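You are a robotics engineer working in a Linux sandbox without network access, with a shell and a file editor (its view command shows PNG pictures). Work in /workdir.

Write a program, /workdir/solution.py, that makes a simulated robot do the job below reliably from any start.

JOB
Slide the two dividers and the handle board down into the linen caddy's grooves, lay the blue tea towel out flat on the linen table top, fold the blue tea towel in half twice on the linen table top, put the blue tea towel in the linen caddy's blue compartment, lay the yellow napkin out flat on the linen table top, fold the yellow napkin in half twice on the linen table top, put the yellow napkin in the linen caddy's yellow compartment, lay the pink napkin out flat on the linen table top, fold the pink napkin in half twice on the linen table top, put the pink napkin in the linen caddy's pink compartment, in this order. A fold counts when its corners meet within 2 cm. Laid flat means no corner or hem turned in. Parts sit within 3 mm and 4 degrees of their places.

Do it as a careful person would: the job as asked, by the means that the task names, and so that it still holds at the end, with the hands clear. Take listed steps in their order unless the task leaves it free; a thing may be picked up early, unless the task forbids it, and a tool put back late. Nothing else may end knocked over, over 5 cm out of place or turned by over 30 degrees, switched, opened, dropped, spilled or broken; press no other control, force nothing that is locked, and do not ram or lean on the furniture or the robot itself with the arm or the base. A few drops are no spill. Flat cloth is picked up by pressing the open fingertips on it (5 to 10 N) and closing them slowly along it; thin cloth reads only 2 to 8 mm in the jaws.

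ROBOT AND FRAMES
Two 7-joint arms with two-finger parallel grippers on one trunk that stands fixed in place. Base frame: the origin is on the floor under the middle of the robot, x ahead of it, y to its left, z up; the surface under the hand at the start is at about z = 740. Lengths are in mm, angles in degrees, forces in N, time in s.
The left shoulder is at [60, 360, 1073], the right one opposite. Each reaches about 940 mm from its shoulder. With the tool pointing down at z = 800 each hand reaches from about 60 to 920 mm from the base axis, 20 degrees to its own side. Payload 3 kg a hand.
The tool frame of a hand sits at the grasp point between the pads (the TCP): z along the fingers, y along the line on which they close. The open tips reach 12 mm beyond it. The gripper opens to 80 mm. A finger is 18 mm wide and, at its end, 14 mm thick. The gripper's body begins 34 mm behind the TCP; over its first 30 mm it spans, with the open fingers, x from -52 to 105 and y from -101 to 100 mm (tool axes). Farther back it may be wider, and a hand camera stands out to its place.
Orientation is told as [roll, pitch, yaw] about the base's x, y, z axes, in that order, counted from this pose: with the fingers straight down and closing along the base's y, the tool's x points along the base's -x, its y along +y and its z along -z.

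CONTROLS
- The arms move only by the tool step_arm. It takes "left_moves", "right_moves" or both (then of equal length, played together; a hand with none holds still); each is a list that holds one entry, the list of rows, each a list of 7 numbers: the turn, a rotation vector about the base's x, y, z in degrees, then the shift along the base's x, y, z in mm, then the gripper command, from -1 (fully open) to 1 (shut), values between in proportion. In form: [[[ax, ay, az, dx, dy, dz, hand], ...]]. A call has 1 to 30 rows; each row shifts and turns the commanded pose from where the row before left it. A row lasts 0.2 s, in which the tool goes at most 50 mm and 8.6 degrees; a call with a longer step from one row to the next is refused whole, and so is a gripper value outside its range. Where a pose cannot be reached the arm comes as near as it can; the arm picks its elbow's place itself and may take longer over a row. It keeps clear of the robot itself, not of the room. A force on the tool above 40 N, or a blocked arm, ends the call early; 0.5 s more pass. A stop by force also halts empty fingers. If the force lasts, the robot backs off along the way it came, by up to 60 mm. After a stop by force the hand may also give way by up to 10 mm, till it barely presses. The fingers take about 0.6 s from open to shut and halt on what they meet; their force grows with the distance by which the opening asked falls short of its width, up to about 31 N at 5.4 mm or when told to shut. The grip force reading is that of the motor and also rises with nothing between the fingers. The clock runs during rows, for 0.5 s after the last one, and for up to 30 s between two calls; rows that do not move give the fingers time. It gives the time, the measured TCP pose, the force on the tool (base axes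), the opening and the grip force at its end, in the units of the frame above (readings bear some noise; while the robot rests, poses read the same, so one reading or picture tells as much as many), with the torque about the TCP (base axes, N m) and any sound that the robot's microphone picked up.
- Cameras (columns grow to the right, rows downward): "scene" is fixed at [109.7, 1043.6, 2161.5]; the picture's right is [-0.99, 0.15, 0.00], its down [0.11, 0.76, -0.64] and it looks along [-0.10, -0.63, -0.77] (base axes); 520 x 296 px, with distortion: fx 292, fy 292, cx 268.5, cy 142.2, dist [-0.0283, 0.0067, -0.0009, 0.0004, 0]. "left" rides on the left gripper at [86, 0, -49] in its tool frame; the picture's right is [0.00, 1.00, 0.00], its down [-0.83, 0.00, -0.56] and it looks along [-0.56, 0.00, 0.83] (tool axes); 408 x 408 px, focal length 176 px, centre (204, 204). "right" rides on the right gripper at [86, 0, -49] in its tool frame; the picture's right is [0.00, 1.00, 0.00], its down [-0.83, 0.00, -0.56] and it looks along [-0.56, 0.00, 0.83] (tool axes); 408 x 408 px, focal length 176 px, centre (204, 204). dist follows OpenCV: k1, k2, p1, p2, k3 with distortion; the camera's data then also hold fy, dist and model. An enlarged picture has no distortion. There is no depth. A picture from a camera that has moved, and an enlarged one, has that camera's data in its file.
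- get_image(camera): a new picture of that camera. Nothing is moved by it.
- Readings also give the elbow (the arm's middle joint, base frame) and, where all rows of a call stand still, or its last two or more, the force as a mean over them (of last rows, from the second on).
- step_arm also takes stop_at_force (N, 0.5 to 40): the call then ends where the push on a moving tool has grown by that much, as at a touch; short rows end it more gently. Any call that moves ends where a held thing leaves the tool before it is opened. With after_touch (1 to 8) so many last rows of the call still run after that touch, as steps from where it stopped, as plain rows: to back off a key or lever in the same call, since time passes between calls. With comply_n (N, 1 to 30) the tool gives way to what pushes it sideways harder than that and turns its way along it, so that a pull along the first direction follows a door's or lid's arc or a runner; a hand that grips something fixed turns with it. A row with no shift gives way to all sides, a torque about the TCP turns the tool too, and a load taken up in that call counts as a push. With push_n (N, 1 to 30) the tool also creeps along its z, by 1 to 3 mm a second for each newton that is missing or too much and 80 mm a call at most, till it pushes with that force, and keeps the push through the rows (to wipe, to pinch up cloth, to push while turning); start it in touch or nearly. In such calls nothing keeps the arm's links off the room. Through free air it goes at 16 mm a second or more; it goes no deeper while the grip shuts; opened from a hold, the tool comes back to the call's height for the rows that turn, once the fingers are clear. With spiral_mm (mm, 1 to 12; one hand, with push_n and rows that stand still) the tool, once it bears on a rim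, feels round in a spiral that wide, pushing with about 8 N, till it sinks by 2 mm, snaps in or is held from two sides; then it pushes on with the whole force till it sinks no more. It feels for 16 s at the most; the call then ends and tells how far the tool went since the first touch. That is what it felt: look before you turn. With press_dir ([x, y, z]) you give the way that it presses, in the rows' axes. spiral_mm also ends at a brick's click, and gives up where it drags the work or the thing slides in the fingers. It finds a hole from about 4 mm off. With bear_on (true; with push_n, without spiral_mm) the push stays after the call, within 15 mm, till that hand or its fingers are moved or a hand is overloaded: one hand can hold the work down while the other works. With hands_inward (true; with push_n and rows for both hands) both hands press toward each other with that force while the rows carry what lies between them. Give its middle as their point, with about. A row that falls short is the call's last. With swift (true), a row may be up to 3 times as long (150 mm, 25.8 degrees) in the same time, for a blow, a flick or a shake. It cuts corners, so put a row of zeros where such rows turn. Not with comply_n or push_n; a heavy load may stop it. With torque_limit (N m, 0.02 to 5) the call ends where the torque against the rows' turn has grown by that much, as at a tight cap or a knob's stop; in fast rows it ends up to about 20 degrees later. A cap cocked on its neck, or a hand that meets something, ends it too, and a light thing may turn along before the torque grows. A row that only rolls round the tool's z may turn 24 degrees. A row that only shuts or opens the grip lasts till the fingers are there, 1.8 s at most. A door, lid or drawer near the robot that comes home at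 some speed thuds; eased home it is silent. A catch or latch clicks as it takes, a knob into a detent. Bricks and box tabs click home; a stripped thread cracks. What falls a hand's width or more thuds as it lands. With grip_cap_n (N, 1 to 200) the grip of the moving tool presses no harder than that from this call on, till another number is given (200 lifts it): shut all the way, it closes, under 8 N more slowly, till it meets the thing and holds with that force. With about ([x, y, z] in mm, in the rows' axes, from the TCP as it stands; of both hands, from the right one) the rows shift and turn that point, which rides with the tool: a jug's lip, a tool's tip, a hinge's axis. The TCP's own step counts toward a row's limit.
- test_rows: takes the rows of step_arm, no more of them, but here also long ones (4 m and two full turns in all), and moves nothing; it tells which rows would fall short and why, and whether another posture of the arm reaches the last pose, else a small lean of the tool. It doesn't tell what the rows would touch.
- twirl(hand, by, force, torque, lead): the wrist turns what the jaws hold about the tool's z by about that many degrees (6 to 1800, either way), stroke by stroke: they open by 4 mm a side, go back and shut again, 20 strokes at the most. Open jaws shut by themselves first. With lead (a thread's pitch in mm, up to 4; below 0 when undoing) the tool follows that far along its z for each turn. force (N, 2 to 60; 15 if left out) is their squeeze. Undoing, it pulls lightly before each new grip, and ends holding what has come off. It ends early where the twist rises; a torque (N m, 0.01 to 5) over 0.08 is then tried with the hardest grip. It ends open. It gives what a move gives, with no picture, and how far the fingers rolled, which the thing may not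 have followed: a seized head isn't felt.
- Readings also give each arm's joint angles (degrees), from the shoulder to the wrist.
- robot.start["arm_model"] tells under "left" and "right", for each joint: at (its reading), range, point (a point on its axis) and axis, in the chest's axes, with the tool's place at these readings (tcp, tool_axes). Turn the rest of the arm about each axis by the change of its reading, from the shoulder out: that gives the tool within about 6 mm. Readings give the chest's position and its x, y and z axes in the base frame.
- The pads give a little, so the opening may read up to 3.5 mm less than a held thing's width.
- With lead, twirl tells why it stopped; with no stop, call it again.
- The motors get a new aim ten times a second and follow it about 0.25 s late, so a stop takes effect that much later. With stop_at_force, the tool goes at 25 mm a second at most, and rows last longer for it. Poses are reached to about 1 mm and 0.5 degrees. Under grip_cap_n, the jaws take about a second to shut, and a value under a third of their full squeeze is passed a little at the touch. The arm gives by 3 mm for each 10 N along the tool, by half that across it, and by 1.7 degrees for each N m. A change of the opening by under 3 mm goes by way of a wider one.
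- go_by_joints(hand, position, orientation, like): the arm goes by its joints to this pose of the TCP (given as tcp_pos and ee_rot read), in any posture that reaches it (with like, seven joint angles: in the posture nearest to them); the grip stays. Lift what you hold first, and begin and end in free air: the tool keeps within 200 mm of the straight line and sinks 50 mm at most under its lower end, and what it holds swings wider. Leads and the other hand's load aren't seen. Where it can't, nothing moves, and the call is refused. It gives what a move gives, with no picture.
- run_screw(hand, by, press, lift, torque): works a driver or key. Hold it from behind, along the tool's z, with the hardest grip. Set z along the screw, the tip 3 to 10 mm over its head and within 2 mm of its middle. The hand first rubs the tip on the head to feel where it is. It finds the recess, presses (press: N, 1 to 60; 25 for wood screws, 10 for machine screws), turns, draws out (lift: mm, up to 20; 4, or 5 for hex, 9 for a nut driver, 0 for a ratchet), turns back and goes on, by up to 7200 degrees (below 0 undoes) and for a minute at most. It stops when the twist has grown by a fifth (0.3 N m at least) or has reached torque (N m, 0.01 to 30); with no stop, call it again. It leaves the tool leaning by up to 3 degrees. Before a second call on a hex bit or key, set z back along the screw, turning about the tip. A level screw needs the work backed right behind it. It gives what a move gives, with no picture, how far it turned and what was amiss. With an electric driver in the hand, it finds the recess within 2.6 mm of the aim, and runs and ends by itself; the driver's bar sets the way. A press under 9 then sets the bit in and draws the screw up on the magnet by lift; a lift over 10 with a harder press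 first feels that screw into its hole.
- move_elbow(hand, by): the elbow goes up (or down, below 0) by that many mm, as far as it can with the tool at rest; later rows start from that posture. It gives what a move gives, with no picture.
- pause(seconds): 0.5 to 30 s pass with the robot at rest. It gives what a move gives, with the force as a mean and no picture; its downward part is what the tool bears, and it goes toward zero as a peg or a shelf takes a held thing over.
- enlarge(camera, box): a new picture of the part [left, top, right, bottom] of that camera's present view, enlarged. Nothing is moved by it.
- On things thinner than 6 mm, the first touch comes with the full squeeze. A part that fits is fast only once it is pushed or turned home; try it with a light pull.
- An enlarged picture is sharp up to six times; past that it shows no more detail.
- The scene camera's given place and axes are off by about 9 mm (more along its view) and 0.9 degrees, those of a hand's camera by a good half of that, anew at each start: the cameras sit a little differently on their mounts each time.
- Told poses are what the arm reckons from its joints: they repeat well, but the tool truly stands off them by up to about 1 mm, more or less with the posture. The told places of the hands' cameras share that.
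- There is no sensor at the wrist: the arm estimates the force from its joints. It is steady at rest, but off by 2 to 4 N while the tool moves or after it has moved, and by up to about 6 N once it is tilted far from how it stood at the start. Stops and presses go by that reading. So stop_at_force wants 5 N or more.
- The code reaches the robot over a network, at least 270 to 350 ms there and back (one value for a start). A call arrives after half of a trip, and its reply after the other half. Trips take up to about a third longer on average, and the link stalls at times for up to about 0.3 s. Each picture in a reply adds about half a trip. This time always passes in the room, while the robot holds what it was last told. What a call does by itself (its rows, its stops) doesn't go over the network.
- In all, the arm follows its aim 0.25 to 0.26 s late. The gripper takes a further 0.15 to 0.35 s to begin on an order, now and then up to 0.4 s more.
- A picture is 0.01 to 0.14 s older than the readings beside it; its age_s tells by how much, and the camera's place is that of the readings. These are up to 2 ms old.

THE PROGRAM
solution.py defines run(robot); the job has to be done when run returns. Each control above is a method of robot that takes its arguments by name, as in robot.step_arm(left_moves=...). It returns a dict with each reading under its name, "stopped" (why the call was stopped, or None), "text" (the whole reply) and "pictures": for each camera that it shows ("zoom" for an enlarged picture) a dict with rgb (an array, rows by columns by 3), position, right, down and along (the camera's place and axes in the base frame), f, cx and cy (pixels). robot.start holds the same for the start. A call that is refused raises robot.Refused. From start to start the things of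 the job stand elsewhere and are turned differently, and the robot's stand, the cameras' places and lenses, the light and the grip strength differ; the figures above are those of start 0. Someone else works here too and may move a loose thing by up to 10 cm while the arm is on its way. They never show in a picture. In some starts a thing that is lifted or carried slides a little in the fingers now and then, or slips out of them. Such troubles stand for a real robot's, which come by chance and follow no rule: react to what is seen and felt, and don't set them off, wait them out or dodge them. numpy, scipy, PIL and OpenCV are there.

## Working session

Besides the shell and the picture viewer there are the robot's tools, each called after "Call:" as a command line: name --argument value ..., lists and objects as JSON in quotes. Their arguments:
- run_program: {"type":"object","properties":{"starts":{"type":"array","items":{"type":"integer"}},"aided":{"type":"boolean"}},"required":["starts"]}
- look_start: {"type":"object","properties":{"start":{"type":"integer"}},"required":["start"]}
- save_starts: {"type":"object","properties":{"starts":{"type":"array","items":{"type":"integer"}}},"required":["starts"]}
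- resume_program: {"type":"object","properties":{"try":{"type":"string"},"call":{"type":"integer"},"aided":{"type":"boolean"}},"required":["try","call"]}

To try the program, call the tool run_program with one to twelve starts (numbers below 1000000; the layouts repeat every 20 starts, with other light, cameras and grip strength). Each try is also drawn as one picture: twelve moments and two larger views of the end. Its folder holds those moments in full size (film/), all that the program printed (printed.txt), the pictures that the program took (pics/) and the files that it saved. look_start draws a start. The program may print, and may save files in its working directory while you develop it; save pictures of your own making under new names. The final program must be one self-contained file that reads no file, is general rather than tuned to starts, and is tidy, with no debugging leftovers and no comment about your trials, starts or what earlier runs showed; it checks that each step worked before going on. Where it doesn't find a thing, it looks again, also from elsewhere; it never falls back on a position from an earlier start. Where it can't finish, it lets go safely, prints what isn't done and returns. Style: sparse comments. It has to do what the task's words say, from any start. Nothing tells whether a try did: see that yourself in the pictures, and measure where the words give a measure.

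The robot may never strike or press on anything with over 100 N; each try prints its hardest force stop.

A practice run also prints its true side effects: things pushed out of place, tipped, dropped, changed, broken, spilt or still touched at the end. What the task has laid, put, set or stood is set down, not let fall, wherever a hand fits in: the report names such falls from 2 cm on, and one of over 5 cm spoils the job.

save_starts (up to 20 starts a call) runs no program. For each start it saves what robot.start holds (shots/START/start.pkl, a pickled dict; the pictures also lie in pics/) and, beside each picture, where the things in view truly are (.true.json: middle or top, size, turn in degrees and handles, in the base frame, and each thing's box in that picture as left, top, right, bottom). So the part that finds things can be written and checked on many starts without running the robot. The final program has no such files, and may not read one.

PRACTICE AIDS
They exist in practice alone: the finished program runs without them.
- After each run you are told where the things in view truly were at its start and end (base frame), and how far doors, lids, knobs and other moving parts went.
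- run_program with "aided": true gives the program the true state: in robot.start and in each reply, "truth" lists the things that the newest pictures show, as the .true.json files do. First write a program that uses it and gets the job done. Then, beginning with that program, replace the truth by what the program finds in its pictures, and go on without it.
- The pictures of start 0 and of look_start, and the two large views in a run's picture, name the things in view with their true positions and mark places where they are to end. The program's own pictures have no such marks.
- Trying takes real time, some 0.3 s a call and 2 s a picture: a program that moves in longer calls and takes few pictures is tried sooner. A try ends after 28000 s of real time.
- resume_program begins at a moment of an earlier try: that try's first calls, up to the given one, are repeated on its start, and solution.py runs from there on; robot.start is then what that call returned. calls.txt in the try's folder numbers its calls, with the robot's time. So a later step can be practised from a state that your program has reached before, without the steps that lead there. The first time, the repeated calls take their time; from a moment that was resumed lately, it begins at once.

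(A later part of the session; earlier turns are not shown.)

```bash
cd /workdir; cat src/d_cloth.py src/e_run.py
```

```text
Cloth = namedtuple('Cloth', 'name colour long short')
CLOTHS = (Cloth('blue tea towel', 'blue', 393.0, 258.0),
          Cloth('yellow napkin', 'yellow', 251.0, 251.0),
          Cloth('pink napkin', 'pink', 251.0, 251.0))
Grasp = namedtuple('Grasp', 'score ends whole side')
Oblong = namedtuple('Oblong', 'middle facing depth width corners')
Fold = namedtuple('Fold', 'middle line gap opening hang end facing')
HOLDER = vec(55, 70)
NEAREST = 245.0
PINCH = 40.0
WIDE_PINCH = 76.0
BITE = 48.0
OVERVIEW = vec(200, 255)


def pair(middle, line, gap, z, out=0.0, back=0.0, opening=None):
    """Way points for both hands back to back on a line, leaning apart and leaning back."""
    ways = {}
    for hand in HANDS:
        outward = along(line) * SIDE[hand]
        turn = leaning(leaning(SQUARE_ON[hand] + (0, 0, line - 90), -outward, out), along(line + 90), back)
        ways[hand] = Way(raised(middle + outward * gap / 2, z), turn, opening)
    return ways


def chain(*stops):
    return {hand: [stop[hand] for stop in stops] for hand in stops[0]}


def backed(grips, by):
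    return {hand: way._replace(at=way.at - tool_axes(way.turn)[:, 2] * by) for hand, way in grips.items()}


def clearance(grips):
    """How near the middle lines of the two hands' bodies and cameras come to each other."""
    spine = np.r_[np.linspace((0, -101, -50), (0, 101, -50), 15), np.linspace((0, 0, -50), (95, 0, -50), 7)]
    left, right = (way.at + spine @ tool_axes(way.turn).T for way in grips.values())
    return np.linalg.norm(left[:, None] - right, axis=-1).min()


def skim_length(hang):
    """How far the hands go while they lay hanging cloth down: its hem must trail before it takes weight."""
    return 130 + (hang - 49) / 0.8


def oblong(shape):
    """The rectangle that an outline follows; its depth lies in the direction that faces away from the robot."""
    box = cv2.boxPoints(cv2.minAreaRect(shape.contour)).astype(float)
    box = box[np.argsort([heading(p - box.mean(0)) for p in box])]
    lines = []
    for a, b in zip(box, np.roll(box, -1, 0)):
        way = unit(b - a)
        on, off = (shape.points - a) @ way, (shape.points - a) @ across(way)
        near = shape.points[(on > 12) & (on < norm(b - a) - 12) & (np.abs(off) < 30)]
        line = cv2.fitLine(near.astype(np.float32), cv2.DIST_HUBER, 0, 0.01, 0.01).ravel() if len(near) > 20 else np.r_[way, a]
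        lines.append((line[2:], line[:2]))
    corners = np.array([p + u * np.linalg.lstsq(np.array([u, -v]).T, q - p, rcond=None)[0][0]
                        for (p, u), (q, v) in zip(np.roll(lines, 1, 0), lines)], float)
    corners = min((np.roll(corners, k, 0) for k in range(4)), key=lambda c: abs(heading(c[1] + c[2] - c[0] - c[3])))
    deep, wide = (SQUARE.T @ corners) / 2
    return Oblong(corners.mean(0), heading(deep - across(wide)), norm(deep), norm(wide), corners)


class Linen:
    """Lays out, folds and stows one cloth."""

    def __init__(self, cloth, arms, eyes, table, fixtures):
        self.cloth, self.arms, self.eyes, self.table, self.fixtures = cloth, arms, eyes, table, fixtures
        self.diagonal = np.hypot(cloth.long, cloth.short)
        self.random = np.random.default_rng(0)
        self.lane = self.left = self.place = self.plan = self.wood = self.room = None
        self.tail, self.missed = vec(0, 0), []

    def obstacles(self):
        grid = np.stack(np.meshgrid(*(np.linspace(-half - 6, half + 6, 25) for half in HOLDER)), -1).reshape(-1, 2)
        return np.concatenate([self.fixtures(), raised(placed(self.table.holder, grid), TABLE + 17)])

    def glance(self, middle, half):
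        """Takes a picture of this part of the table from above."""
        middle = vec(max(middle[0], self.table.front - 12 + half[0]), middle[1])
        hand = 'left' if middle[1] > 40 else 'right'
        camera = (min(middle[0], 700), middle[1] + 20 * SIDE[hand], TABLE + np.clip(1.85 * max(half), 300, 470))
        self.eyes.go(hand, camera, SQUARE_ON[hand] + (0, 12, 0))
        self.plan, self.wood = self.eyes.plan(hand, middle - half, middle + half), self.eyes.wood[hand]

    def outline(self, cloth):
        """The outline of a cloth in the last picture, or None."""
        x, y = np.moveaxis(self.plan.xy, -1, 0)
        outline = self.plan.outline(cloth_mask(self.plan, cloth.colour, self.wood) & (x > self.table.front) & (y > self.table.right))
        return Shape(outline) if outline is not None and cv2.contourArea(outline.astype(np.float32)) > 3000 else None

    def choose_lane(self):
        """Picks the strip of table between the caddy and the other cloths, as near the robot's middle as it can be."""
        table, half = self.table, self.cloth.long / 2
        self.glance((table.front + 260, table.right + 560), vec(280, 255))
        left, own = table.right + 780, self.outline(self.cloth)
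        for other in CLOTHS[CLOTHS.index(self.cloth) + 1:]:
            shape = self.outline(other)
            if shape is not None:
                left = shape.points[shape.points[:, 0] < table.back, 1].min(initial=left)
        self.left = left
        self.lane = max(table.right + half + 25, min(left - half - 20, max(0, table.right + half + 70)))
        self.place = vec(table.front + 170, self.lane) if own is None or own.middle[1] < self.lane + 180 else own.middle

    def look(self, half=OVERVIEW):
        """The cloth's outline, looking elsewhere when it is not where it was left."""
        table = self.table
        elsewhere = [vec(table.front + x, table.right + y) for x in (190, 420) for y in (220, 600)]
        for middle in (self.place, *elsewhere):
            for _ in range(3):
                self.glance(middle, half)
                shape, half = self.outline(self.cloth), np.maximum(half, OVERVIEW) + (25, 0)
                if shape is None:
                    break
                low, high = shape.points.min(0), shape.points.max(0)
                middle = (low + high) / 2
                if (low > self.plan.xy[3, 3]).all() and (high < self.plan.xy[-4, -4]).all():
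                    break
            if shape is not None:
                self.place = shape.middle
                self.map_room(shape)
                return shape
        raise Failed(f'the {self.cloth.name} is not to be seen')

    def map_room(self, shape):
        """How far inside the cloth each point lies, where a fingertip can reach the table."""
        free = cv2.fillPoly(np.zeros(self.plan.seen.shape, np.uint8), [np.int32(shape.points - self.plan.low)[:, ::-1]], 1)
        holder = placed(self.table.holder, SQUARE * (HOLDER + 18))
        cv2.fillPoly(free, [np.int32(holder - self.plan.low)[:, ::-1]], 0)
        free[self.plan.xy[..., 1] < self.table.right + 18] = 0
        self.room = cv2.distanceTransform(free, cv2.DIST_L2, 5) - cv2.distanceTransform(1 - free, cv2.DIST_L2, 5)

    def bite(self, target, closing, swings):
        """The pinch nearest to a point with both fingertips on the cloth: its cost, place and swing."""
        steps = np.arange(-72, 73, 2.0)
        spots = target + np.stack(np.meshgrid(steps, steps), -1)
        base = np.linalg.norm(spots - target, axis=-1) + 10 * np.maximum(NEAREST - spots[..., 0], 0)
        for miss in self.missed:
            base += 2 * np.maximum(14 - np.linalg.norm(spots - miss, axis=-1), 0)

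        def room(points):
            return np.nan_to_num(sample(self.room, (points - self.plan.low + 0.5)[..., ::-1]), nan=-50)

        bites = []
        for swing in swings:
            tip = along(closing + swing) * PINCH / 2
            lack = 11 - np.min([room(spots + tip), room(spots - tip), room(spots) - 7], 0)
            cost = base + 0.2 * abs(swing) + 5 * np.maximum(lack, 0)
            bites.append((cost.min(), spots[np.unravel_index(cost.argmin(), cost.shape)], swing))
        return min(bites, key=lambda bite: bite[0])

    def holds(self, hands=HANDS):
        return all(self.arms.width(hand) > 0.8 for hand in hands)

    def reachable(self, grips, *then):
        obstacles = self.obstacles()
        if any(touches(obstacles, way, way.opening) for way in grips.values()):
            return False
        return self.arms.can(chain(backed(grips, 110), grips, *then), 50, 8.5)

    def stand_off(self):
        """Takes the empty hands up and apart."""
        arms = self.arms
        low = {hand: Way(arms.at(hand), arms.turn(hand)) for hand in HANDS if arms.at(hand)[2] < CLEAR - 20}
        if low:
            arms.move(backed(low, 100))
        gap = arms.at('left') - arms.at('right')
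        if norm(gap) < 220:
            arms.move({hand: Way(arms.at(hand) + SIDE[hand] * (unit(gap) * 40 + (0, 80, 0)) + (0, 0, 30)) for hand in HANDS})

    def touch_down(self, grips, force=7):
        """Presses the open fingertips on the cloth; true if they got there."""
        arms = self.arms
        for stop in (backed(grips, 110), backed(grips, 28)):
            if arms.move(stop) and any(arms.off(hand, stop[hand]) > 12 for hand in grips):
                return False
            if any(arms.off(hand, stop[hand]) > 4 for hand in grips):
                arms.move(stop)
        arms.move(backed(grips, 1.5), step=5, stop_at_force=10)
        arms.press(grips, force)
        return all(arms.at(hand)[2] < DOWN + 12 for hand in grips)

    def gather(self, hands):
        """Draws the pressed fingertips together along the cloth."""
        arms = self.arms
        for _ in range(3):
            widths = {hand: arms.width(hand) for hand in hands}
            count = int(max(widths.values()) / 10)
            ladders = {hand: np.linspace(width, min(width, 9), count + 1)[1:] for hand, width in widths.items()}
            if not count or not arms.follow({h: [Way(opening=w) for w in ladders[h]] for h in hands}, push_n=7, rest=2):
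                break
        arms.follow({hand: [Way(arms.at(hand) + (0, 0, 3)), Way(opening=SHUT)] for hand in hands})
        if max(arms.width(hand) for hand in hands) > 6:
            arms.grip(hands, SHUT, rest=2)

    def pinch(self, grips):
        """Gathers the cloth between the fingers; true if all these hands hold it."""
        arms = self.arms
        if self.touch_down(grips):
            self.gather(grips)
            if self.holds(grips):
                self.missed = []
                return True
        self.missed += [way.at[:2] for hand, way in grips.items() if not 0.8 < arms.width(hand) < 12]
        arms.grip(grips, PINCH, rest=1)
        self.stand_off()
        return False

    def let_go(self, hands, onward=(0, 0)):
        self.arms.grip(hands, 26, rest=1)
        self.arms.shift(hands, (*onward, 45), step=15)
        self.arms.rise()

    def put_down(self):
        """Lowers whatever the hands still hold onto the middle of the lane and lets go."""
        arms, middle = self.arms, vec(self.table.front + 170, self.lane)
        arms.rise(TABLE + 200)
        gap = np.clip(norm(arms.at('left') - arms.at('right')), 130, 0.8 * self.cloth.long)
        arms.follow(chain(*[pair(middle, 90, gap, TABLE + z, 8) for z in (self.cloth.short, 40)]), step=25)
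        self.let_go(HANDS)
        self.place, self.tail = middle, vec(0, 0)

    def tighten(self, most):
        """Draws the hands apart till the cloth between them is taut; gives their distance."""
        arms = self.arms
        spare = (most - (arms.at('left') - arms.at('right'))[1]) / 2
        taut = arms.move({h: Way(arms.at(h) + (0, SIDE[h] * spare, 0)) for h in HANDS}, step=12, stop_at_force=6)
        return (arms.at('left') - arms.at('right'))[1] - (6 if taut else 0)

    def sweep(self, gap, track):
        """Way points for both hands side by side, from (x, y, height, lean) points."""
        return chain(*[pair(vec(x, y), 90, gap, TABLE + z, 0, lean) for x, y, z, lean in track])

    def grain(self, start, end, inward):
        """1 where the stripes run along this edge, -1 where they run across it."""
        grey = cv2.GaussianBlur(self.plan.rgb[..., 0], (0, 0), 1.2)
        points = np.linspace(start, end, 40)[3:-3, None] + inward * np.arange(12, 40, 2)[:, None]
        i, j = np.clip((points - self.plan.low).astype(int), 0, np.array(grey.shape) - 1).reshape(-1, 2).T
        slope = np.stack(np.gradient(grey), -1)[i, j]
        over, on = ((slope @ inward) ** 2).sum(), ((slope @ across(inward)) ** 2).sum()
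        return (over - on) / (over + on + 1e-6)

    def rating(self, shape, corner):
        """How likely a corner of the outline is a free corner of the cloth; those that hung lowest are."""
        behind = (shape.points @ self.tail).max() - corner.at @ self.tail
        misses = sum(norm(corner.at - miss) < 60 for miss in self.missed)
        quality = corner.quality if corner.at[0] > self.table.front + 8 else -0.1
        return (0.15 + quality) * (0.3 + 0.7 * np.exp(-behind / 130)) * 0.7 ** misses

    def edge_grasps(self, shape, corner, sense):
        """Ways to hold a corner and the straight edge that leaves it in this sense, each with its promise."""
        cloth, end = self.cloth, shape.points[corner.ends[sense < 0]]
        partners = [c.at for c in shape.corners if c is not corner and norm(c.at - end) < 30 and c.quality > 0.15]
        end = partners[0] if partners else end
        length, way = norm(end - corner.at), unit(end - corner.at)
        lengthwise = cloth.long == cloth.short or self.grain(corner.at, end, across(way) * sense) > -0.2
        side = cloth.long if lengthwise else cloth.short
        missing = side - length
        if lengthwise and -25 < missing < 50:
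            # A shortfall is a hem turned in at one end, which only opens if the fingers keep off it.
            inset = 0 if partners and missing < 12 else max(missing, 10) + 14
            hung_lower = (corner.at - end) @ self.tail > 100
            yield 2.0 if inset else 3.0, (corner.at + way * inset * (not hung_lower), end - way * inset), True
        for spare in (30, 70, 120):
            reach = min(length, side) - spare
            promise = 1.4 * reach / side if not lengthwise else (0.3 + 0.9 * reach / side) * (0.6 if partners else 1)
            yield promise, (corner.at, corner.at + way * reach), False

    def grasps(self, shape):
        """Pairs of points to lift the cloth by: a corner with one of its edges, or else two corners."""
        found = []
        for corner in shape.corners:
            rating = self.rating(shape, corner)
            for sense in (1, -1):
                found += [Grasp(rating * promise, ends, whole, 1) for promise, ends, whole in self.edge_grasps(shape, corner, sense)]
            for other in shape.corners:
                promise = 0.25 + 0.25 * norm(other.at - corner.at) / self.cloth.long
                found.append(Grasp(min(rating, self.rating(shape, other)) * promise, (corner.at, other.at), False, 0))
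        return [grasp for grasp in found if norm(np.subtract(*grasp.ends)) > 130]

    def hoist(self, grips, x, z):
        """Way points that lift two pinched points and turn the line between them across the lane."""
        left, right = (grips[hand].at[:2] for hand in HANDS)
        middle, line, gap = (left + right) / 2, wrap(heading(left - right), 90), norm(left - right) - 8
        stops = [{hand: Way(raised(way.at, TABLE + 90), way.turn) for hand, way in grips.items()}]
        for part in (1 / 3, 2 / 3, 1):
            stops.append(pair(middle + (vec(x, self.lane) - middle) * part, line + (90 - line) * part, gap,
                              TABLE + 90 + (z - 90) * min(1, 1.5 * part), abs(line - 90) * (1 - part) / 5))
        return stops

    def stance(self, grasp):
        """Grips for both hands on these two points, or None if they cannot get there."""
        ends = sorted(grasp.ends, key=lambda end: -end[1])
        for left, right in (ends, ends[::-1]):
            line = wrap(heading(left - right), 90)
            swings = [s for s in ((0,) if grasp.whole else (0, 30, -30, 60, -60)) if abs(line + s - 90) < 108]
            if abs(line - 90) > 108:
                continue
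            bites = {hand: self.bite(end, line + 90, swings) for hand, end in zip(HANDS, (left, right))}
            if max(bite[0] for bite in bites.values()) > (55 if grasp.whole else 90):
                continue
            for out in (-3, 10, 18):
                grips = {hand: pair(spot, line + swing, 0, DOWN, out, 0, PINCH)[hand] for hand, (_, spot, swing) in bites.items()}
                roomy = clearance(grips) > np.interp(abs(line - 90), (40, 80), (110, 170))
                if roomy and self.reachable(grips, *self.hoist(grips, self.table.front + 120, 300)):
                    return grips
        return None

    def spread(self, grips):
        """Stretches the held edge and draws the cloth over the table's front edge onto the table."""
        arms, table, cloth, top = self.arms, self.table, self.cloth, 10 + 0.85 * self.diagonal
        arms.follow(chain(*self.hoist(grips, table.front + 90, top)))
        gap = self.tighten(self.diagonal) if self.holds() else 0
        if not self.holds():
            return self.put_down()
        gap, y, far = min(gap, 2 * (self.lane - table.right - 35)), self.lane, table.back - 30
        if gap < cloth.long - 110 and cloth.long > 300:
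            far, beside = table.front + 360, self.lane - table.holder[1]
            y = table.holder[1] + np.copysign(max(abs(beside), 45), beside)
        for near, lean, low in ((table.front - 30, 25, 0.6 * cloth.short), (table.front - 22, 45, 0.6 * cloth.short), (NEAREST, 25, top - 60)):
            ways = self.sweep(gap, [(near, y, top, lean), (near, y, low, lean), (near + 140, y, max(90, low - 70), 25), (far, y, 38, 8)])
            if arms.can(ways):
                break
        arms.follow(ways, step=38)
        self.let_go(HANDS, (10, 0))
        self.place = vec((table.front + far) / 2 + 20, y)

    def smooth(self, grips):
        """Lays the cloth down towards the robot, lets the held hem hang out, and draws it back."""
        arms, table, cloth, y = self.arms, self.table, self.cloth, self.lane
        hang, far, near = cloth.short - 15, table.back - 20, max(NEAREST, table.front - 10)
        arms.follow(chain(*self.hoist(grips, far, hang + 15)), step=35, rest=2)
        gap = self.tighten(cloth.long) if self.holds() else 0
        if not self.holds():
            return self.put_down()
        track = [(far - 15, y, hang, 0), (far - 80, y, hang - 32, 0), (near + 48, y, 55, 10), (near, y, 38, 15)]
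        arms.follow(self.sweep(gap, track), step=24)
        arms.grip(HANDS, 50, rest=3)
        arms.rise()
        hem = near + cloth.short - 64
        if self.touch_down(pair(vec(hem - 45, y), 90, cloth.long - 80, DOWN, -3, 0, 20), 6):
            arms.shift(HANDS, (table.front + 295 - hem, 0, 0), step=15, push_n=6)
        arms.rise()
        self.place = vec(table.front + 170, y)

    def trail(self, shape):
        """Lifts the cloth by one corner and draws it out along the lane."""
        arms, table = self.arms, self.table
        corners = sorted(shape.corners, key=lambda c: -self.rating(shape, c) * self.random.uniform(0.7, 1))
        inner = [(shape.middle + (point - shape.middle) * 0.6, heading(point - shape.middle)) for point in shape.points[::40]]
        for target, closing in [(c.at, heading(c.inward)) for c in corners] + inner:
            cost, spot, swing = self.bite(target, closing, (0, 30, -30, 60, -60))
            for hand in sorted(HANDS, key=lambda h: -SIDE[h] * spot[1]) if cost < 80 else ():
                side, other = SIDE[hand], OTHER[hand]
                grip = Way(raised(spot, DOWN), closing_along(hand, closing + swing), PINCH + 4)
                first, last = np.clip(self.lane + side * self.diagonal * vec(0.5, -0.47), table.right + 45, self.left - 45)
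                aside = arms.make_room(other, -side * max(-side * last, -side * spot[1]))
                arms.move({other: aside})
                if not self.reachable({hand: grip}):
                    continue
                if self.pinch({hand: grip}):
                    x, top = table.front + 150, TABLE + self.diagonal
                    arms.follow({hand: [Way(raised(spot, TABLE + 0.6 * self.diagonal)), Way((x, first, top), SQUARE_ON[hand]),
                                        Way((x, first - side * 110, top - 70)), Way((x, last, TABLE + 40))]}, step=40)
                    self.let_go([hand])
                    self.place, self.tail = vec(x, self.lane), vec(0, side)
                return
        for hand in HANDS:
            arms.unwind(hand)

    def is_flat(self, shape):
        frame, cloth = oblong(shape), self.cloth
        sides = np.linalg.norm(frame.corners - np.roll(frame.corners, -1, 0), axis=1)
        return (np.abs(sides - (cloth.short, cloth.long) * 2).max() < 9 and shape.area > 0.95 * cloth.long * cloth.short
                and min(shape.depth(corner) for corner in frame.corners) > -9)

    def lay_flat(self):
        """Spreads the cloth again and again till it lies flat; gives its rectangle."""
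        best, stale, smoothed = 0.0, 0, False
        for _ in range(24):
            shape = self.look()
            if smoothed and self.is_flat(shape):
                return oblong(shape)
            stale = 0 if shape.area > 1.08 * best else stale + 1
            best, grips, smoothed = max(best, shape.area), None, False
            for hand in HANDS:
                self.arms.poise(hand, 30)
            if stale < 7 and abs(shape.middle[1] - self.lane) < 170:
                grasps = sorted(self.grasps(shape), key=lambda g: -g.score * self.random.lognormal(0, 0.02 + 0.08 * stale))
                for grasp in grasps[:16]:
                    grips = self.stance(grasp)
                    if grips:
                        break
            if not grips:
                self.trail(shape)
                best, stale = 0.0, 0
            elif self.pinch(grips):
                holder = min(HANDS, key=lambda hand: norm(grips[hand].at[:2] - grasp.ends[0]))
                smoothed = grasp.whole
                self.tail = vec(1, 0) if smoothed else vec(-1, 0.4 * SIDE[holder] * grasp.side)
                (self.smooth if smoothed else self.spread)(grips)
        raise Failed(f'the {self.cloth.name} would not lie flat')

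    def doubling(self, fold, out):
        """The grips on a fold's line, way points that lift the cloth by them, and those that lay it down doubled."""
        def stop(run, height, back):
            return pair(fold.end + along(fold.facing) * run, fold.facing + 90, fold.gap, TABLE + height, min(out, 14), back)

        start = -skim_length(fold.hang)
        lift = [pair(fold.middle, fold.line, fold.gap, TABLE + fold.hang + 35, out), stop(start, fold.hang + 25, 20)]
        grips = pair(fold.middle, fold.line, fold.gap, DOWN, out, 0, fold.opening)
        return grips, lift, [stop(start + 25, fold.hang + 4, 20), stop(start + 130, fold.hang - 20, 20), stop(0, 29, 17)]

    def line_up(self, fold):
        """Brings the arms into postures in which they can make this fold; gives its way points, or None."""
        line, leans = max(fold.line, 30), (16, 19, 13, 22, 10) if fold.gap < 120 else (-3, 4, 10)
        self.arms.rise()
        for flare in (30, 120, 70):
            self.arms.follow(chain(pair(fold.middle, (line + 90) / 2, 400, TABLE + 280, 5, 0, fold.opening),
                                   pair(fold.middle, line, max(fold.gap, 280), TABLE + 240, 15)))
            for hand in HANDS:
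                self.arms.poise(hand, flare)
            for out in leans:
                grips, lift, lay = self.doubling(fold, out)
                if self.reachable(grips, *lift, *lay):
                    return grips, lift, lay
        return None

    def double(self, fold, depth, width):
        """Makes this fold; gives the rectangle that the cloth then covers, or None."""
        arms, onward, ways = self.arms, along(fold.facing), self.line_up(fold)
        if ways is None or not self.pinch(ways[0]):
            return None
        _, lift, lay = ways
        arms.follow(chain(*lift), step=25, rest=2)
        if not self.holds() or any(arms.off(hand, lift[-1][hand]) > 15 for hand in HANDS):
            return self.put_down()
        arms.follow(chain(*lay), step=15)
        self.let_go(HANDS, onward * 25)
        self.stand_off()
        self.place, self.tail = fold.end - onward * (depth / 2 - 15), -onward
        return oblong(self.look(vec(depth / 2 + 70, width / 2 + 45)))

    def fold_once(self, flat):
        """Folds the flat cloth into a strip across the lane; gives the strip, or None."""
        cloth, front = self.cloth, self.table.front
        x = np.clip(470 + max(0, -50 - self.lane) / 2, front + 150, front + 185) + cloth.short / 4 - 5
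        fold = Fold(flat.middle + along(flat.facing) * BIAS[0], flat.facing + 90, flat.width - 60, PINCH,
                    (cloth.short - PINCH) / 2 + 12, vec(x, self.lane + 8), 8.0)
        strip = self.double(fold, cloth.short / 2, cloth.long)
        return strip if strip and abs(strip.depth - cloth.short / 2) < 16 and abs(strip.width - cloth.long) < 16 else None

    def fold_again(self, strip):
        """Folds the strip into a packet whose fold faces away from the robot; gives the packet, or None."""
        cloth, hang = self.cloth, (self.cloth.long - WIDE_PINCH) / 2 + 12
        end = vec(max(NEAREST + 5, self.table.front - 25) + skim_length(hang), np.clip(0, self.lane - 60, self.lane + 60))
        fold = Fold(strip.middle + along(strip.facing + 90) * BIAS[1], strip.facing, 84.0, WIDE_PINCH, hang, end, 0.0)
        packet = self.double(fold, cloth.long / 2, cloth.short / 2)
        return packet if packet and abs(packet.depth - cloth.long / 2) < 22 and abs(packet.width - cloth.short / 2) < 22 else None

    def scoop(self, packet):
        """Takes all four layers at the packet's fold: one fingertip rests on them, the other slides in under them."""
        arms, outward, opening = self.arms, along(packet.facing), BITE + 12
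        fold = packet.middle + outward * packet.depth / 2
        turn = leaning(SQUARE_ON['right'] + (0, 0, packet.facing), -outward, 3)
        grip = Way(raised(fold + outward * (opening / 2 - BITE), DOWN), turn, opening)
        arms.travel(backed({'right': grip}, 110))
        if not self.touch_down({'right': grip}):
            return False
        at = arms.at('right')
        arms.follow({'right': [Way(at - raised(outward * (opening - w) / 2, 1), None, w) for w in np.linspace(opening, 8, 8)[1:]]},
                    least=2, rest=1)
        arms.follow({'right': [Way(arms.at('right') + (0, 0, 2)), Way(opening=SHUT)]})
        return arms.width('right') > 0.8

    def stowing(self, length, tilt):
        """Way points that draw the hanging packet over the caddy's wall and lay it in its compartment."""
        caddy, hang = self.table.caddy, length - BITE / 2
        track = ((160, hang + 70, 0, 0), (140, hang + 35, 0, 0), (70, 0.8 * hang + 25, 10, 0.5), (10, 0.55 * hang + 20, 15, 1),
                 (30 - length / 2, 43, 15, 1))
        return [Way(raised(placed(caddy, (COMPARTMENTS[self.cloth.colour][0], y)), TABLE + z),
                    leaning(leaning(vec(0, 0, caddy[2]), along(caddy[2] + 90), lean), along(caddy[2]), tilt * (part if tilt < 0 else 1)))
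                for y, z, lean, part in track]

    def stow(self, packet):
        """Carries the packet into its compartment; true if it was let go there."""
        arms, table, hang = self.arms, self.table, packet.depth - BITE / 2
        table.refind_caddy()
        routes = (self.stowing(packet.depth, tilt) for tilt in (0, -8, 8, 14, -14, 20))
        route = next((r for r in routes if not touches(self.fixtures(), r[-1], 26) and arms.can({'right': r})), None)
        if route is None:
            raise Failed(f'the {self.cloth.colour} compartment is out of reach')
        if not self.scoop(packet):
            self.let_go(['right'])
            return False
        at, back = arms.at('right'), -along(packet.facing) * hang
        arms.follow({'right': [Way(raised(at[:2] + back * part, DOWN + z)) for part, z in ((0.25, hang / 2), (0.7, hang), (0.7, hang + 60))]}, step=20)
        if self.holds(['right']):
            arms.move({'right': route[0]}, step=25, rest=2)
        if not self.holds(['right']):
            self.let_go(['right'])
            return False
        arms.follow({'right': route[1:]}, step=15)
        self.let_go(['right'], -along(table.caddy[2] + 90) * 15)
        return True

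    def put_away(self):
        self.choose_lane()
        for _ in range(5):
            strip = self.fold_once(self.lay_flat())
            packet = strip and self.fold_again(strip)
            if packet and self.stow(packet):
                return self.table.filled.append(self.cloth.colour)
        raise Failed(f'the {self.cloth.name} would not fold neatly')


BIAS = [0.0, 0.0]


def run(robot):
    arms = Arms(robot)
    eyes = Eyes(robot, arms)
    to_do = [f'fit the {board.name}' for board in BOARDS] + [f'lay out, fold and stow the {cloth.name}' for cloth in CLOTHS]
    try:
        table = Table(arms, eyes)
        fitter = Fitter(arms, eyes, table)
        for board in BOARDS:
            fitter.fit(board)
            del to_do[0]
        for cloth in CLOTHS:
            Linen(cloth, arms, eyes, table, fitter.obstacles).put_away()
            del to_do[0]
    except (Failed, robot.Refused) as reason:
        print(f'Stopped: {reason}. Not done: {"; ".join(to_do)}.')
    arms.grip(HANDS, 50)
    arms.rise(TABLE + 250)
```

```bash
cd /workdir; for f in exp/dbg.py exp/k0.py exp/k2.py exp/k3.py exp/k4.py exp/m0.py tools/b.sh tools/r.sh tools/res.py; do echo "### $f"; cat $f; done; echo; tail -c 1500 exp/cal.py
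```

```text
### exp/dbg.py


import time, pickle
np.set_printoptions(precision=1, suppress=True, linewidth=200)
T0 = time.time()
class D: n = 0; truth = None; t = 0; tag = 'pic'; now = {}
def log(*a):
    with open('log.txt', 'a') as f: print('[%4.0f %4.0f]' % (time.time() - T0, D.t), *a, file=f)
def things(name, truth=None): return [t for t in (truth or D.truth or []) if t['name'] == name]
def cs(name):
    t = things(name)
    if not t: return None
    C = np.array(t[0]['own_corners'])
    return f"{C.astype(int).tolist()} o={t[0]['lies_open']} top={t[0]['top_z']:.0f}".replace(', ', ',')
def sides(name):
    t = things(name)
    if not t: return None
    C = np.array(t[0]['own_corners']); return np.linalg.norm(C - np.roll(C, -1, 0), axis=1).astype(int).tolist()
class Spy:
    def __init__(s, robot):
        s.robot = robot; s.start = robot.start; s.Refused = robot.Refused; D.truth = robot.start.get('truth'); D.now = dict(robot.start)
    def __getattr__(s, name):
        def call(**k):
            r = getattr(s.robot, name)(**k)
            if r.get('truth'): D.truth = r['truth']
            if 'time_s' in r and 'left_tcp_pos' in r: D.t = r['time_s']; D.now.update(r)
            if name != 'test_rows':
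                if r.get('stopped') and 'stop_at_force' not in k: log('STOP', r['stopped'][:90], list(k), *([r['text'][:900]] if 'limit' in r['stopped'] else []))
                for l in r['text'].split('\n'):
                    if 'out of reach' in l: log('REACH', l[:5], l[l.find('('):][:130], D.now[l.split()[0] + '_tcp_pos'])
            for cam, p in (r.get('pictures') or {}).items():
                D.n += 1; n = 'p%03d_%s' % (D.n, D.tag)
                pickle.dump({**p, 'truth': r.get('truth'), 'hand': k.get('camera'), 'state': {a: v for a, v in D.now.items() if a not in ('pictures', 'text', 'truth', 'arm_model')}}, open(n + '.pkl', 'wb'))
            return r
        return call
def draw(plan, sh, name=None, marks=(), text=''):
    im = np.clip(plan.rgb * 1.2, 0, 255).astype(np.uint8)[..., ::-1].copy()
    P = lambda p: tuple(int(round(v)) for v in (np.array(p[:2]) - plan.low)[::-1])
    if sh is not None:
        for c in sh.corners:
            if c.quality > .15:
                cv2.circle(im, P(c.at), 3, (0, 0, 255), -1); cv2.putText(im, '%d' % min(9, c.quality * 10), P(c.at - c.inward * 16), 0, .6, (255, 255, 255), 2)
    for t in things(name):
        for c in t['own_corners']: cv2.drawMarker(im, P(c), (255, 255, 0), cv2.MARKER_TILTED_CROSS, 12, 2)
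    for m in marks: cv2.circle(im, P(m), 11, (0, 255, 0), 2)
    cv2.putText(im, text, (4, 22), 0, .7, (255, 255, 255), 2)
    cv2.imwrite('v%03d.png' % D.n, im)
LAY = [[809.0, -18.0], [721.0, -40.0], [761.0, -163.0], [770.0, -61.0], [771.0, -183.0], [824.0, -4.0], [770.0, -195.0], [811.0, -50.0], [787.0, -100.0], [671.0, 31.0], [865.0, -122.0], [824.0, -167.0], [809.0, -129.0], [785.0, 75.0], [813.0, -46.0], [720.0, -61.0], [817.0, -20.0], [832.0, -146.0], [768.0, 90.0], [771.0, -191.0]]
def layout(robot):
    c = things('caddy handle board', robot.start['truth'])[0]['centre'][:2]
    return int(np.argmin(np.linalg.norm(np.array(LAY) - c, axis=1)))
NAMES = ['blue tea towel', 'yellow napkin', 'pink napkin']
def hook(cls, name, after=None, before=None):
    f = getattr(cls, name)
    def g(self, *a, **k):
        if before: before(self, *a)
        r = f(self, *a, **k)
        if after:
            o = after(self, r, *a)
            if o is not None: return o
        return r
    setattr(cls, name, g)
def tag(t):
    def f(*a): D.tag = t
    return f
def boards(): return [(t['centre'], t['yaw'], t['tilt']) for t in D.truth or [] if 'board' in t['name'] or 'div' in t['name']]
### exp/k0.py
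def C(s):
    t = things(s.cloth.name); return np.array(t[0]['own_corners']) if t else None
def op(s):
    t = things(s.cloth.name); return t[0]['lies_open'] if t else -1
def gaps(s):
    c = C(s); return c is not None and np.round([norm(c[i] - c[j]) for i, j in ((0, 1), (1, 2), (2, 3), (3, 0), (0, 2), (1, 3))]).astype(int).tolist()
def ob(o): return o and f'mid {o.middle.round()} f {o.facing:.0f} d {o.depth:.0f} w {o.width:.0f}'
def on_look(s, sh, *a):
    if D.t > D.cap: raise Failed('too long')
    D.last = (s.plan, sh, f'{s.cloth.colour[0]} {op(s)}', D.n); draw(s.plan, sh, s.cloth.name, [], D.last[2])
    pickle.dump(dict(mount=s.eyes.mount, wood=s.eyes.wood, caddy=s.table.caddy, front=s.table.front, holder=s.table.holder), open('cal.pkl', 'wb'))
    log('look', D.n, s.cloth.colour, f'area {sh.area / s.cloth.long / s.cloth.short:.2f} open {op(s)}')
def pre_pinch(s, grips):
    draw(D.last[0], D.last[1], s.cloth.name, [g.at for g in grips.values()], D.last[2])
def rel(s, facing, origin):
    c = C(s)
    return c is not None and np.round(np.c_[(c[:, :2] - origin) @ along(facing), (c[:, :2] - origin) @ along(facing + 90), c[:, 2] - 740]).astype(int).tolist()
hook(Linen, 'look', on_look, tag('look'))
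hook(Linen, 'pinch', None, pre_pinch)
hook(Linen, 'gather', lambda s, r, g: log(' pinch', s.holds(g), [(h[0], s.arms.width(h), int(w.turn[2]), round(float(s.arms.at(h)[2]))) for h, w in g.items()], D.pressed), lambda s, g: setattr(D, 'pressed', [(round(float(s.arms.force(h)[2])), round(float(s.arms.at(h)[2]), 1)) for h in g]))
hook(Linen, 'stance', lambda s, r, g: log(' grasp', round(float(g.score), 2), int(norm(np.subtract(*g.ends))), 'whole' * g.whole, 'edge' * g.side, 'OK' if r else 'no'))
hook(Linen, 'touch_down', lambda s, r, g, *a: None if r else log(' NO TOUCH', [(s.arms.at(h), w.at, s.arms.force(h)[2]) for h, w in g.items()]))
hook(Linen, 'tighten', lambda s, r, *a: log(' taut', round(r), [s.arms.width(h) for h in HANDS]))
for n in ('spread', 'smooth', 'trail', 'put_down'): hook(Linen, n, None, lambda s, *a, n=n: log(' ' + n))
hook(Linen, 'choose_lane', lambda s, r: log('LANE', s.cloth.colour, round(s.lane), 'right', round(s.table.right), 'front', round(s.table.front)), tag('lane'))
def on_flat(s, r, sh):
    o = oblong(sh); log('FLAT' if r else 'not flat', ob(o), np.linalg.norm(o.corners - np.roll(o.corners, -1, 0), axis=1).round(), np.round([sh.depth(c) for c in o.corners]), 'true', gaps(s), rel(s, o.facing, o.middle))
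hook(Linen, 'is_flat', on_flat)
hook(Linen, 'double', lambda s, o, *a: o and log('FOLD', ob(o), 'true', gaps(s), rel(s, o.facing, o.middle)))
hook(Linen, 'fold_once', lambda s, r, *a: log('fold1', bool(r))); hook(Linen, 'fold_again', lambda s, r, *a: log('fold2', bool(r)))
hook(Linen, 'scoop', lambda s, r, *a: log('scoop', r, s.arms.width('right')))
hook(Arms, 'poise', None, lambda s, h, f=0: log(' poise', f) if h == 'left' and f != 30 else None)
def on_stow(s, r, *a):
    c = placed(s.table.caddy, (COMPARTMENTS[s.cloth.colour][0], 0)); D.tag = 'stowed'
    s.eyes.go('right', (min(c[0], 720), c[1] - 20, 1060), SQUARE_ON['right'] + (0, 12, 0)); plan = s.eyes.plan('right', c - 150, c + 150, FLOOR + 4)
    draw(plan, None, s.cloth.name, [], 'stowed'); log('STOW', r, gaps(s), rel(s, 0, c), 'caddy', s.table.caddy)
hook(Linen, 'stow', on_stow)
### exp/k2.py
def tb(board): return things('white divider' if board.height == 40 else 'caddy handle board')
hook(Fitter, 'find', None, tag('find')); hook(Fitter, 'rescue', None, lambda s, b, p, k: log('rescue', b.name, p.round()))
hook(Fitter, 'slide_in', lambda s, r, *a: None if r else log('NOT IN', [s.arms.width(h) for h in HANDS]))
hook(Fitter, 'fit', lambda s, r, b: log('seated', b.name, 'holder', s.table.holder.round(), [t['centre'] for t in things('slotted holder')]))
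_run = run
def run(robot):
    robot = Spy(robot); D.cap = 1700; log('layout', layout(robot) if D.truth else '?')
    try: _run(robot)
    except Exception:
        import traceback; log(traceback.format_exc()[-700:]); raise
    log('END')
### exp/k3.py
def dump_boards(a, e, T, F, truth):
    ts = sorted([t for t in truth if 'board' in t['name'] or 'div' in t['name']], key=lambda t: t['centre'][0])
    T.holder = vec(*ts[1]['centre'][:2], wrap(ts[1]['yaw'] + 90, 0, 180))
    a.move({'left': a.make_room('left', 150)})
    for t, b in zip(ts, BOARDS):
        place = vec(*t['centre'][:2], t['yaw']); h = 'right'
        for lean in (0, 6, 12, 18):
            hold = F.hold_at(h, place, IN_HOLDER, b.height - 7, lean, 20); up = Way(hold.at - tool_axes(hold.turn)[:, 2] * 30 + (0, 0, 70), hold.turn, 28)
            if a.can({h: [up, hold]}): break
        a.follow({h: [up, Way(hold.at - tool_axes(hold.turn)[:, 2] * 30), hold, Way(), Way(opening=SHUT)]}, step=30)
        a.follow({h: [Way(hold.at + (0, 0, 40)), Way(hold.at + (-40, 0, 140)), Way((400, T.right - 450, 900), SQUARE_ON[h]), Way(opening=40)]})
def dump_cloth(a, T, truth, cloth):
    c = vec(*things(cloth.name, truth)[0]['centre']); h = 'left' if cloth is CLOTHS[1] else 'right'
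    a.travel({h: Way((*c[:2], 860), vec(0, 0, 0), 80)}); a.move({h: Way((*c[:2], 758))}); a.grip([h], SHUT); a.shift([h], (0, 0, 300))
    a.move({h: Way((max(300, T.front - 200), -SIDE[h] * -700 if h == 'left' else T.right - 480, 1050), SQUARE_ON[h])}); a.grip([h], 80)
def run(robot):
    robot = Spy(robot); D.cap = CAP; k = layout(robot); which = WHICH(k); log('layout', k); truth = robot.start['truth']
    a = Arms(robot); e = Eyes(robot, a)
    try:
        T = Table(a, e); F = Fitter(a, e, T); dump_boards(a, e, T, F, truth)
        for c in CLOTHS[:which]: dump_cloth(a, T, truth, c)
        Linen(CLOTHS[which], a, e, T, F.obstacles).put_away()
    except Failed as f: log('FAILED', f)
    except Exception:
        import traceback; log(traceback.format_exc()[-700:])
    log('END')
### exp/k4.py
CAP = 480; WHICH = lambda k: 0
### exp/m0.py
WHICH, IDX = 0, 0; TESTS = [(-1, 25, 3, 7, 0), (1, 28, 3, 7, 0), (-1, 28, 2, 12, 0), (1, 25, 2, 12, 0), (-1, 31, 3, 7, 0), (1, 22, 3, 7, 0), (-1, 28, 5, 12, 0), (1, 31, 2, 12, 0)]
### tools/b.sh
#!/bin/sh
cd /workdir; cat src/*.py exp/dbg.py "$@" > solution.py; python3 -m py_compile solution.py
### tools/r.sh
#!/bin/sh
# shows the newest run's log and snapshots
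cd /workdir; d=$(ls -d runs/* | tail -1); date +%T; echo $d; cut -c7- $d/log.txt | cut -c1-230; python3 tools/mont.py view/a.png ${1:-5} ${2:-300} $(ls $d/s*_*.png 2>/dev/null) $(ls $d/v*.png | tail -${3:-1})
### tools/res.py
import sys, pickle, glob, numpy as np, re
# res.py runs... : writes exp/cal.py with the calibration of these runs, picked by the nearest caddy/robot state
out = []
for d in sys.argv[1:]:
    c = pickle.load(open(d + '/cal.pkl', 'rb')); txt = open(d + '/log.txt').read()
    lane = int(re.findall(r'LANE \w+ (-?\d+)', txt)[-1])
    out.append(dict(mount={h: np.round(v, 3).tolist() for h, v in c['mount'].items()}, wood={h: np.round(v, 3).tolist() for h, v in c['wood'].items()}, caddy=np.round(c['caddy'], 2).tolist(), front=float(c['front']), holder=np.round(c['holder'], 1).tolist(), lane=lane))
open('exp/cal.py', 'w').write('CAL = %r\n' % out + '''
def setup(robot, which, index=0):
    c = CAL[index]; a = Arms(robot); e = Eyes(robot, a); D.cap = 1e9
    e.mount = {h: np.array(v) for h, v in c['mount'].items()}; e.wood = {h: np.array(v) for h, v in c['wood'].items()}
    T = Table.__new__(Table); T.arms, T.eyes, T.filled, T.holder, T.caddy, T.front = a, e, [], np.array(c['holder']), np.array(c['caddy']), c['front']; T.back = T.front + 325
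    F = Fitter(a, e, T); L = Linen(CLOTHS[which], a, e, T, F.obstacles); L.lane = c['lane']; L.left = L.lane + 230; L.place = vec(T.front + 170, L.lane)
    return a, e, T, F, L
def snap(e, hand, points, name):
    v = e.close_up(hand, points); cv2.imwrite('s%03d_%s.png' % (D.n, name), np.ascontiguousarray(v.rgb[..., ::-1])); return v
''')

.544, 0.113, 0.013, -0.296]}, 'wood': {'left': [0.27, -0.27], 'right': [0.23, -0.23]}, 'caddy': [625.68, -493.0, 0.42], 'front': 322.7638385376595, 'holder': [733.0, -186.0, 4.0], 'lane': -83}, {'mount': {'left': [2.692, -3.483, -7.484, 0.222, -0.035, 0.501], 'right': [2.976, -0.031, -12.914, 0.457, 0.254, 0.47]}, 'wood': {'left': [0.21, -0.23], 'right': [0.21, -0.23]}, 'caddy': [724.98, -396.19, -0.32], 'front': 424.28911677654423, 'holder': [827.0, -123.0, 2.0], 'lane': 0}, {'mount': {'left': [-3.838, 0.571, 10.153, 0.282, -0.04, 0.005], 'right': [3.53, -1.273, -4.324, 0.09, -0.464, -0.462]}, 'wood': {'left': [0.27, -0.21], 'right': [0.31, -0.25]}, 'caddy': [626.56, -244.87, 0.38], 'front': 324.7327495809275, 'holder': [747.0, 74.0, 0.0], 'lane': 121}]

def setup(robot, which, index=0):
    c = CAL[index]; a = Arms(robot); e = Eyes(robot, a); D.cap = 1e9
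    e.mount = {h: np.array(v) for h, v in c['mount'].items()}; e.wood = {h: np.array(v) for h, v in c['wood'].items()}
    T = Table.__new__(Table); T.arms, T.eyes, T.filled, T.holder, T.caddy, T.front = a, e, [], np.array(c['holder']), np.array(c['caddy']), c['front']; T.back = T.front + 325
    F = Fitter(a, e, T); L = Linen(CLOTHS[which], a, e, T, F.obstacles); L.lane = c['lane']; L.left = L.lane + 230; L.place = vec(T.front + 170, L.lane)
    return a, e, T, F, L
def snap(e, hand, points, name):
    v = e.close_up(hand, points); cv2.imwrite('s%03d_%s.png' % (D.n, name), np.ascontiguousarray(v.rgb[..., ::-1])); return v
```

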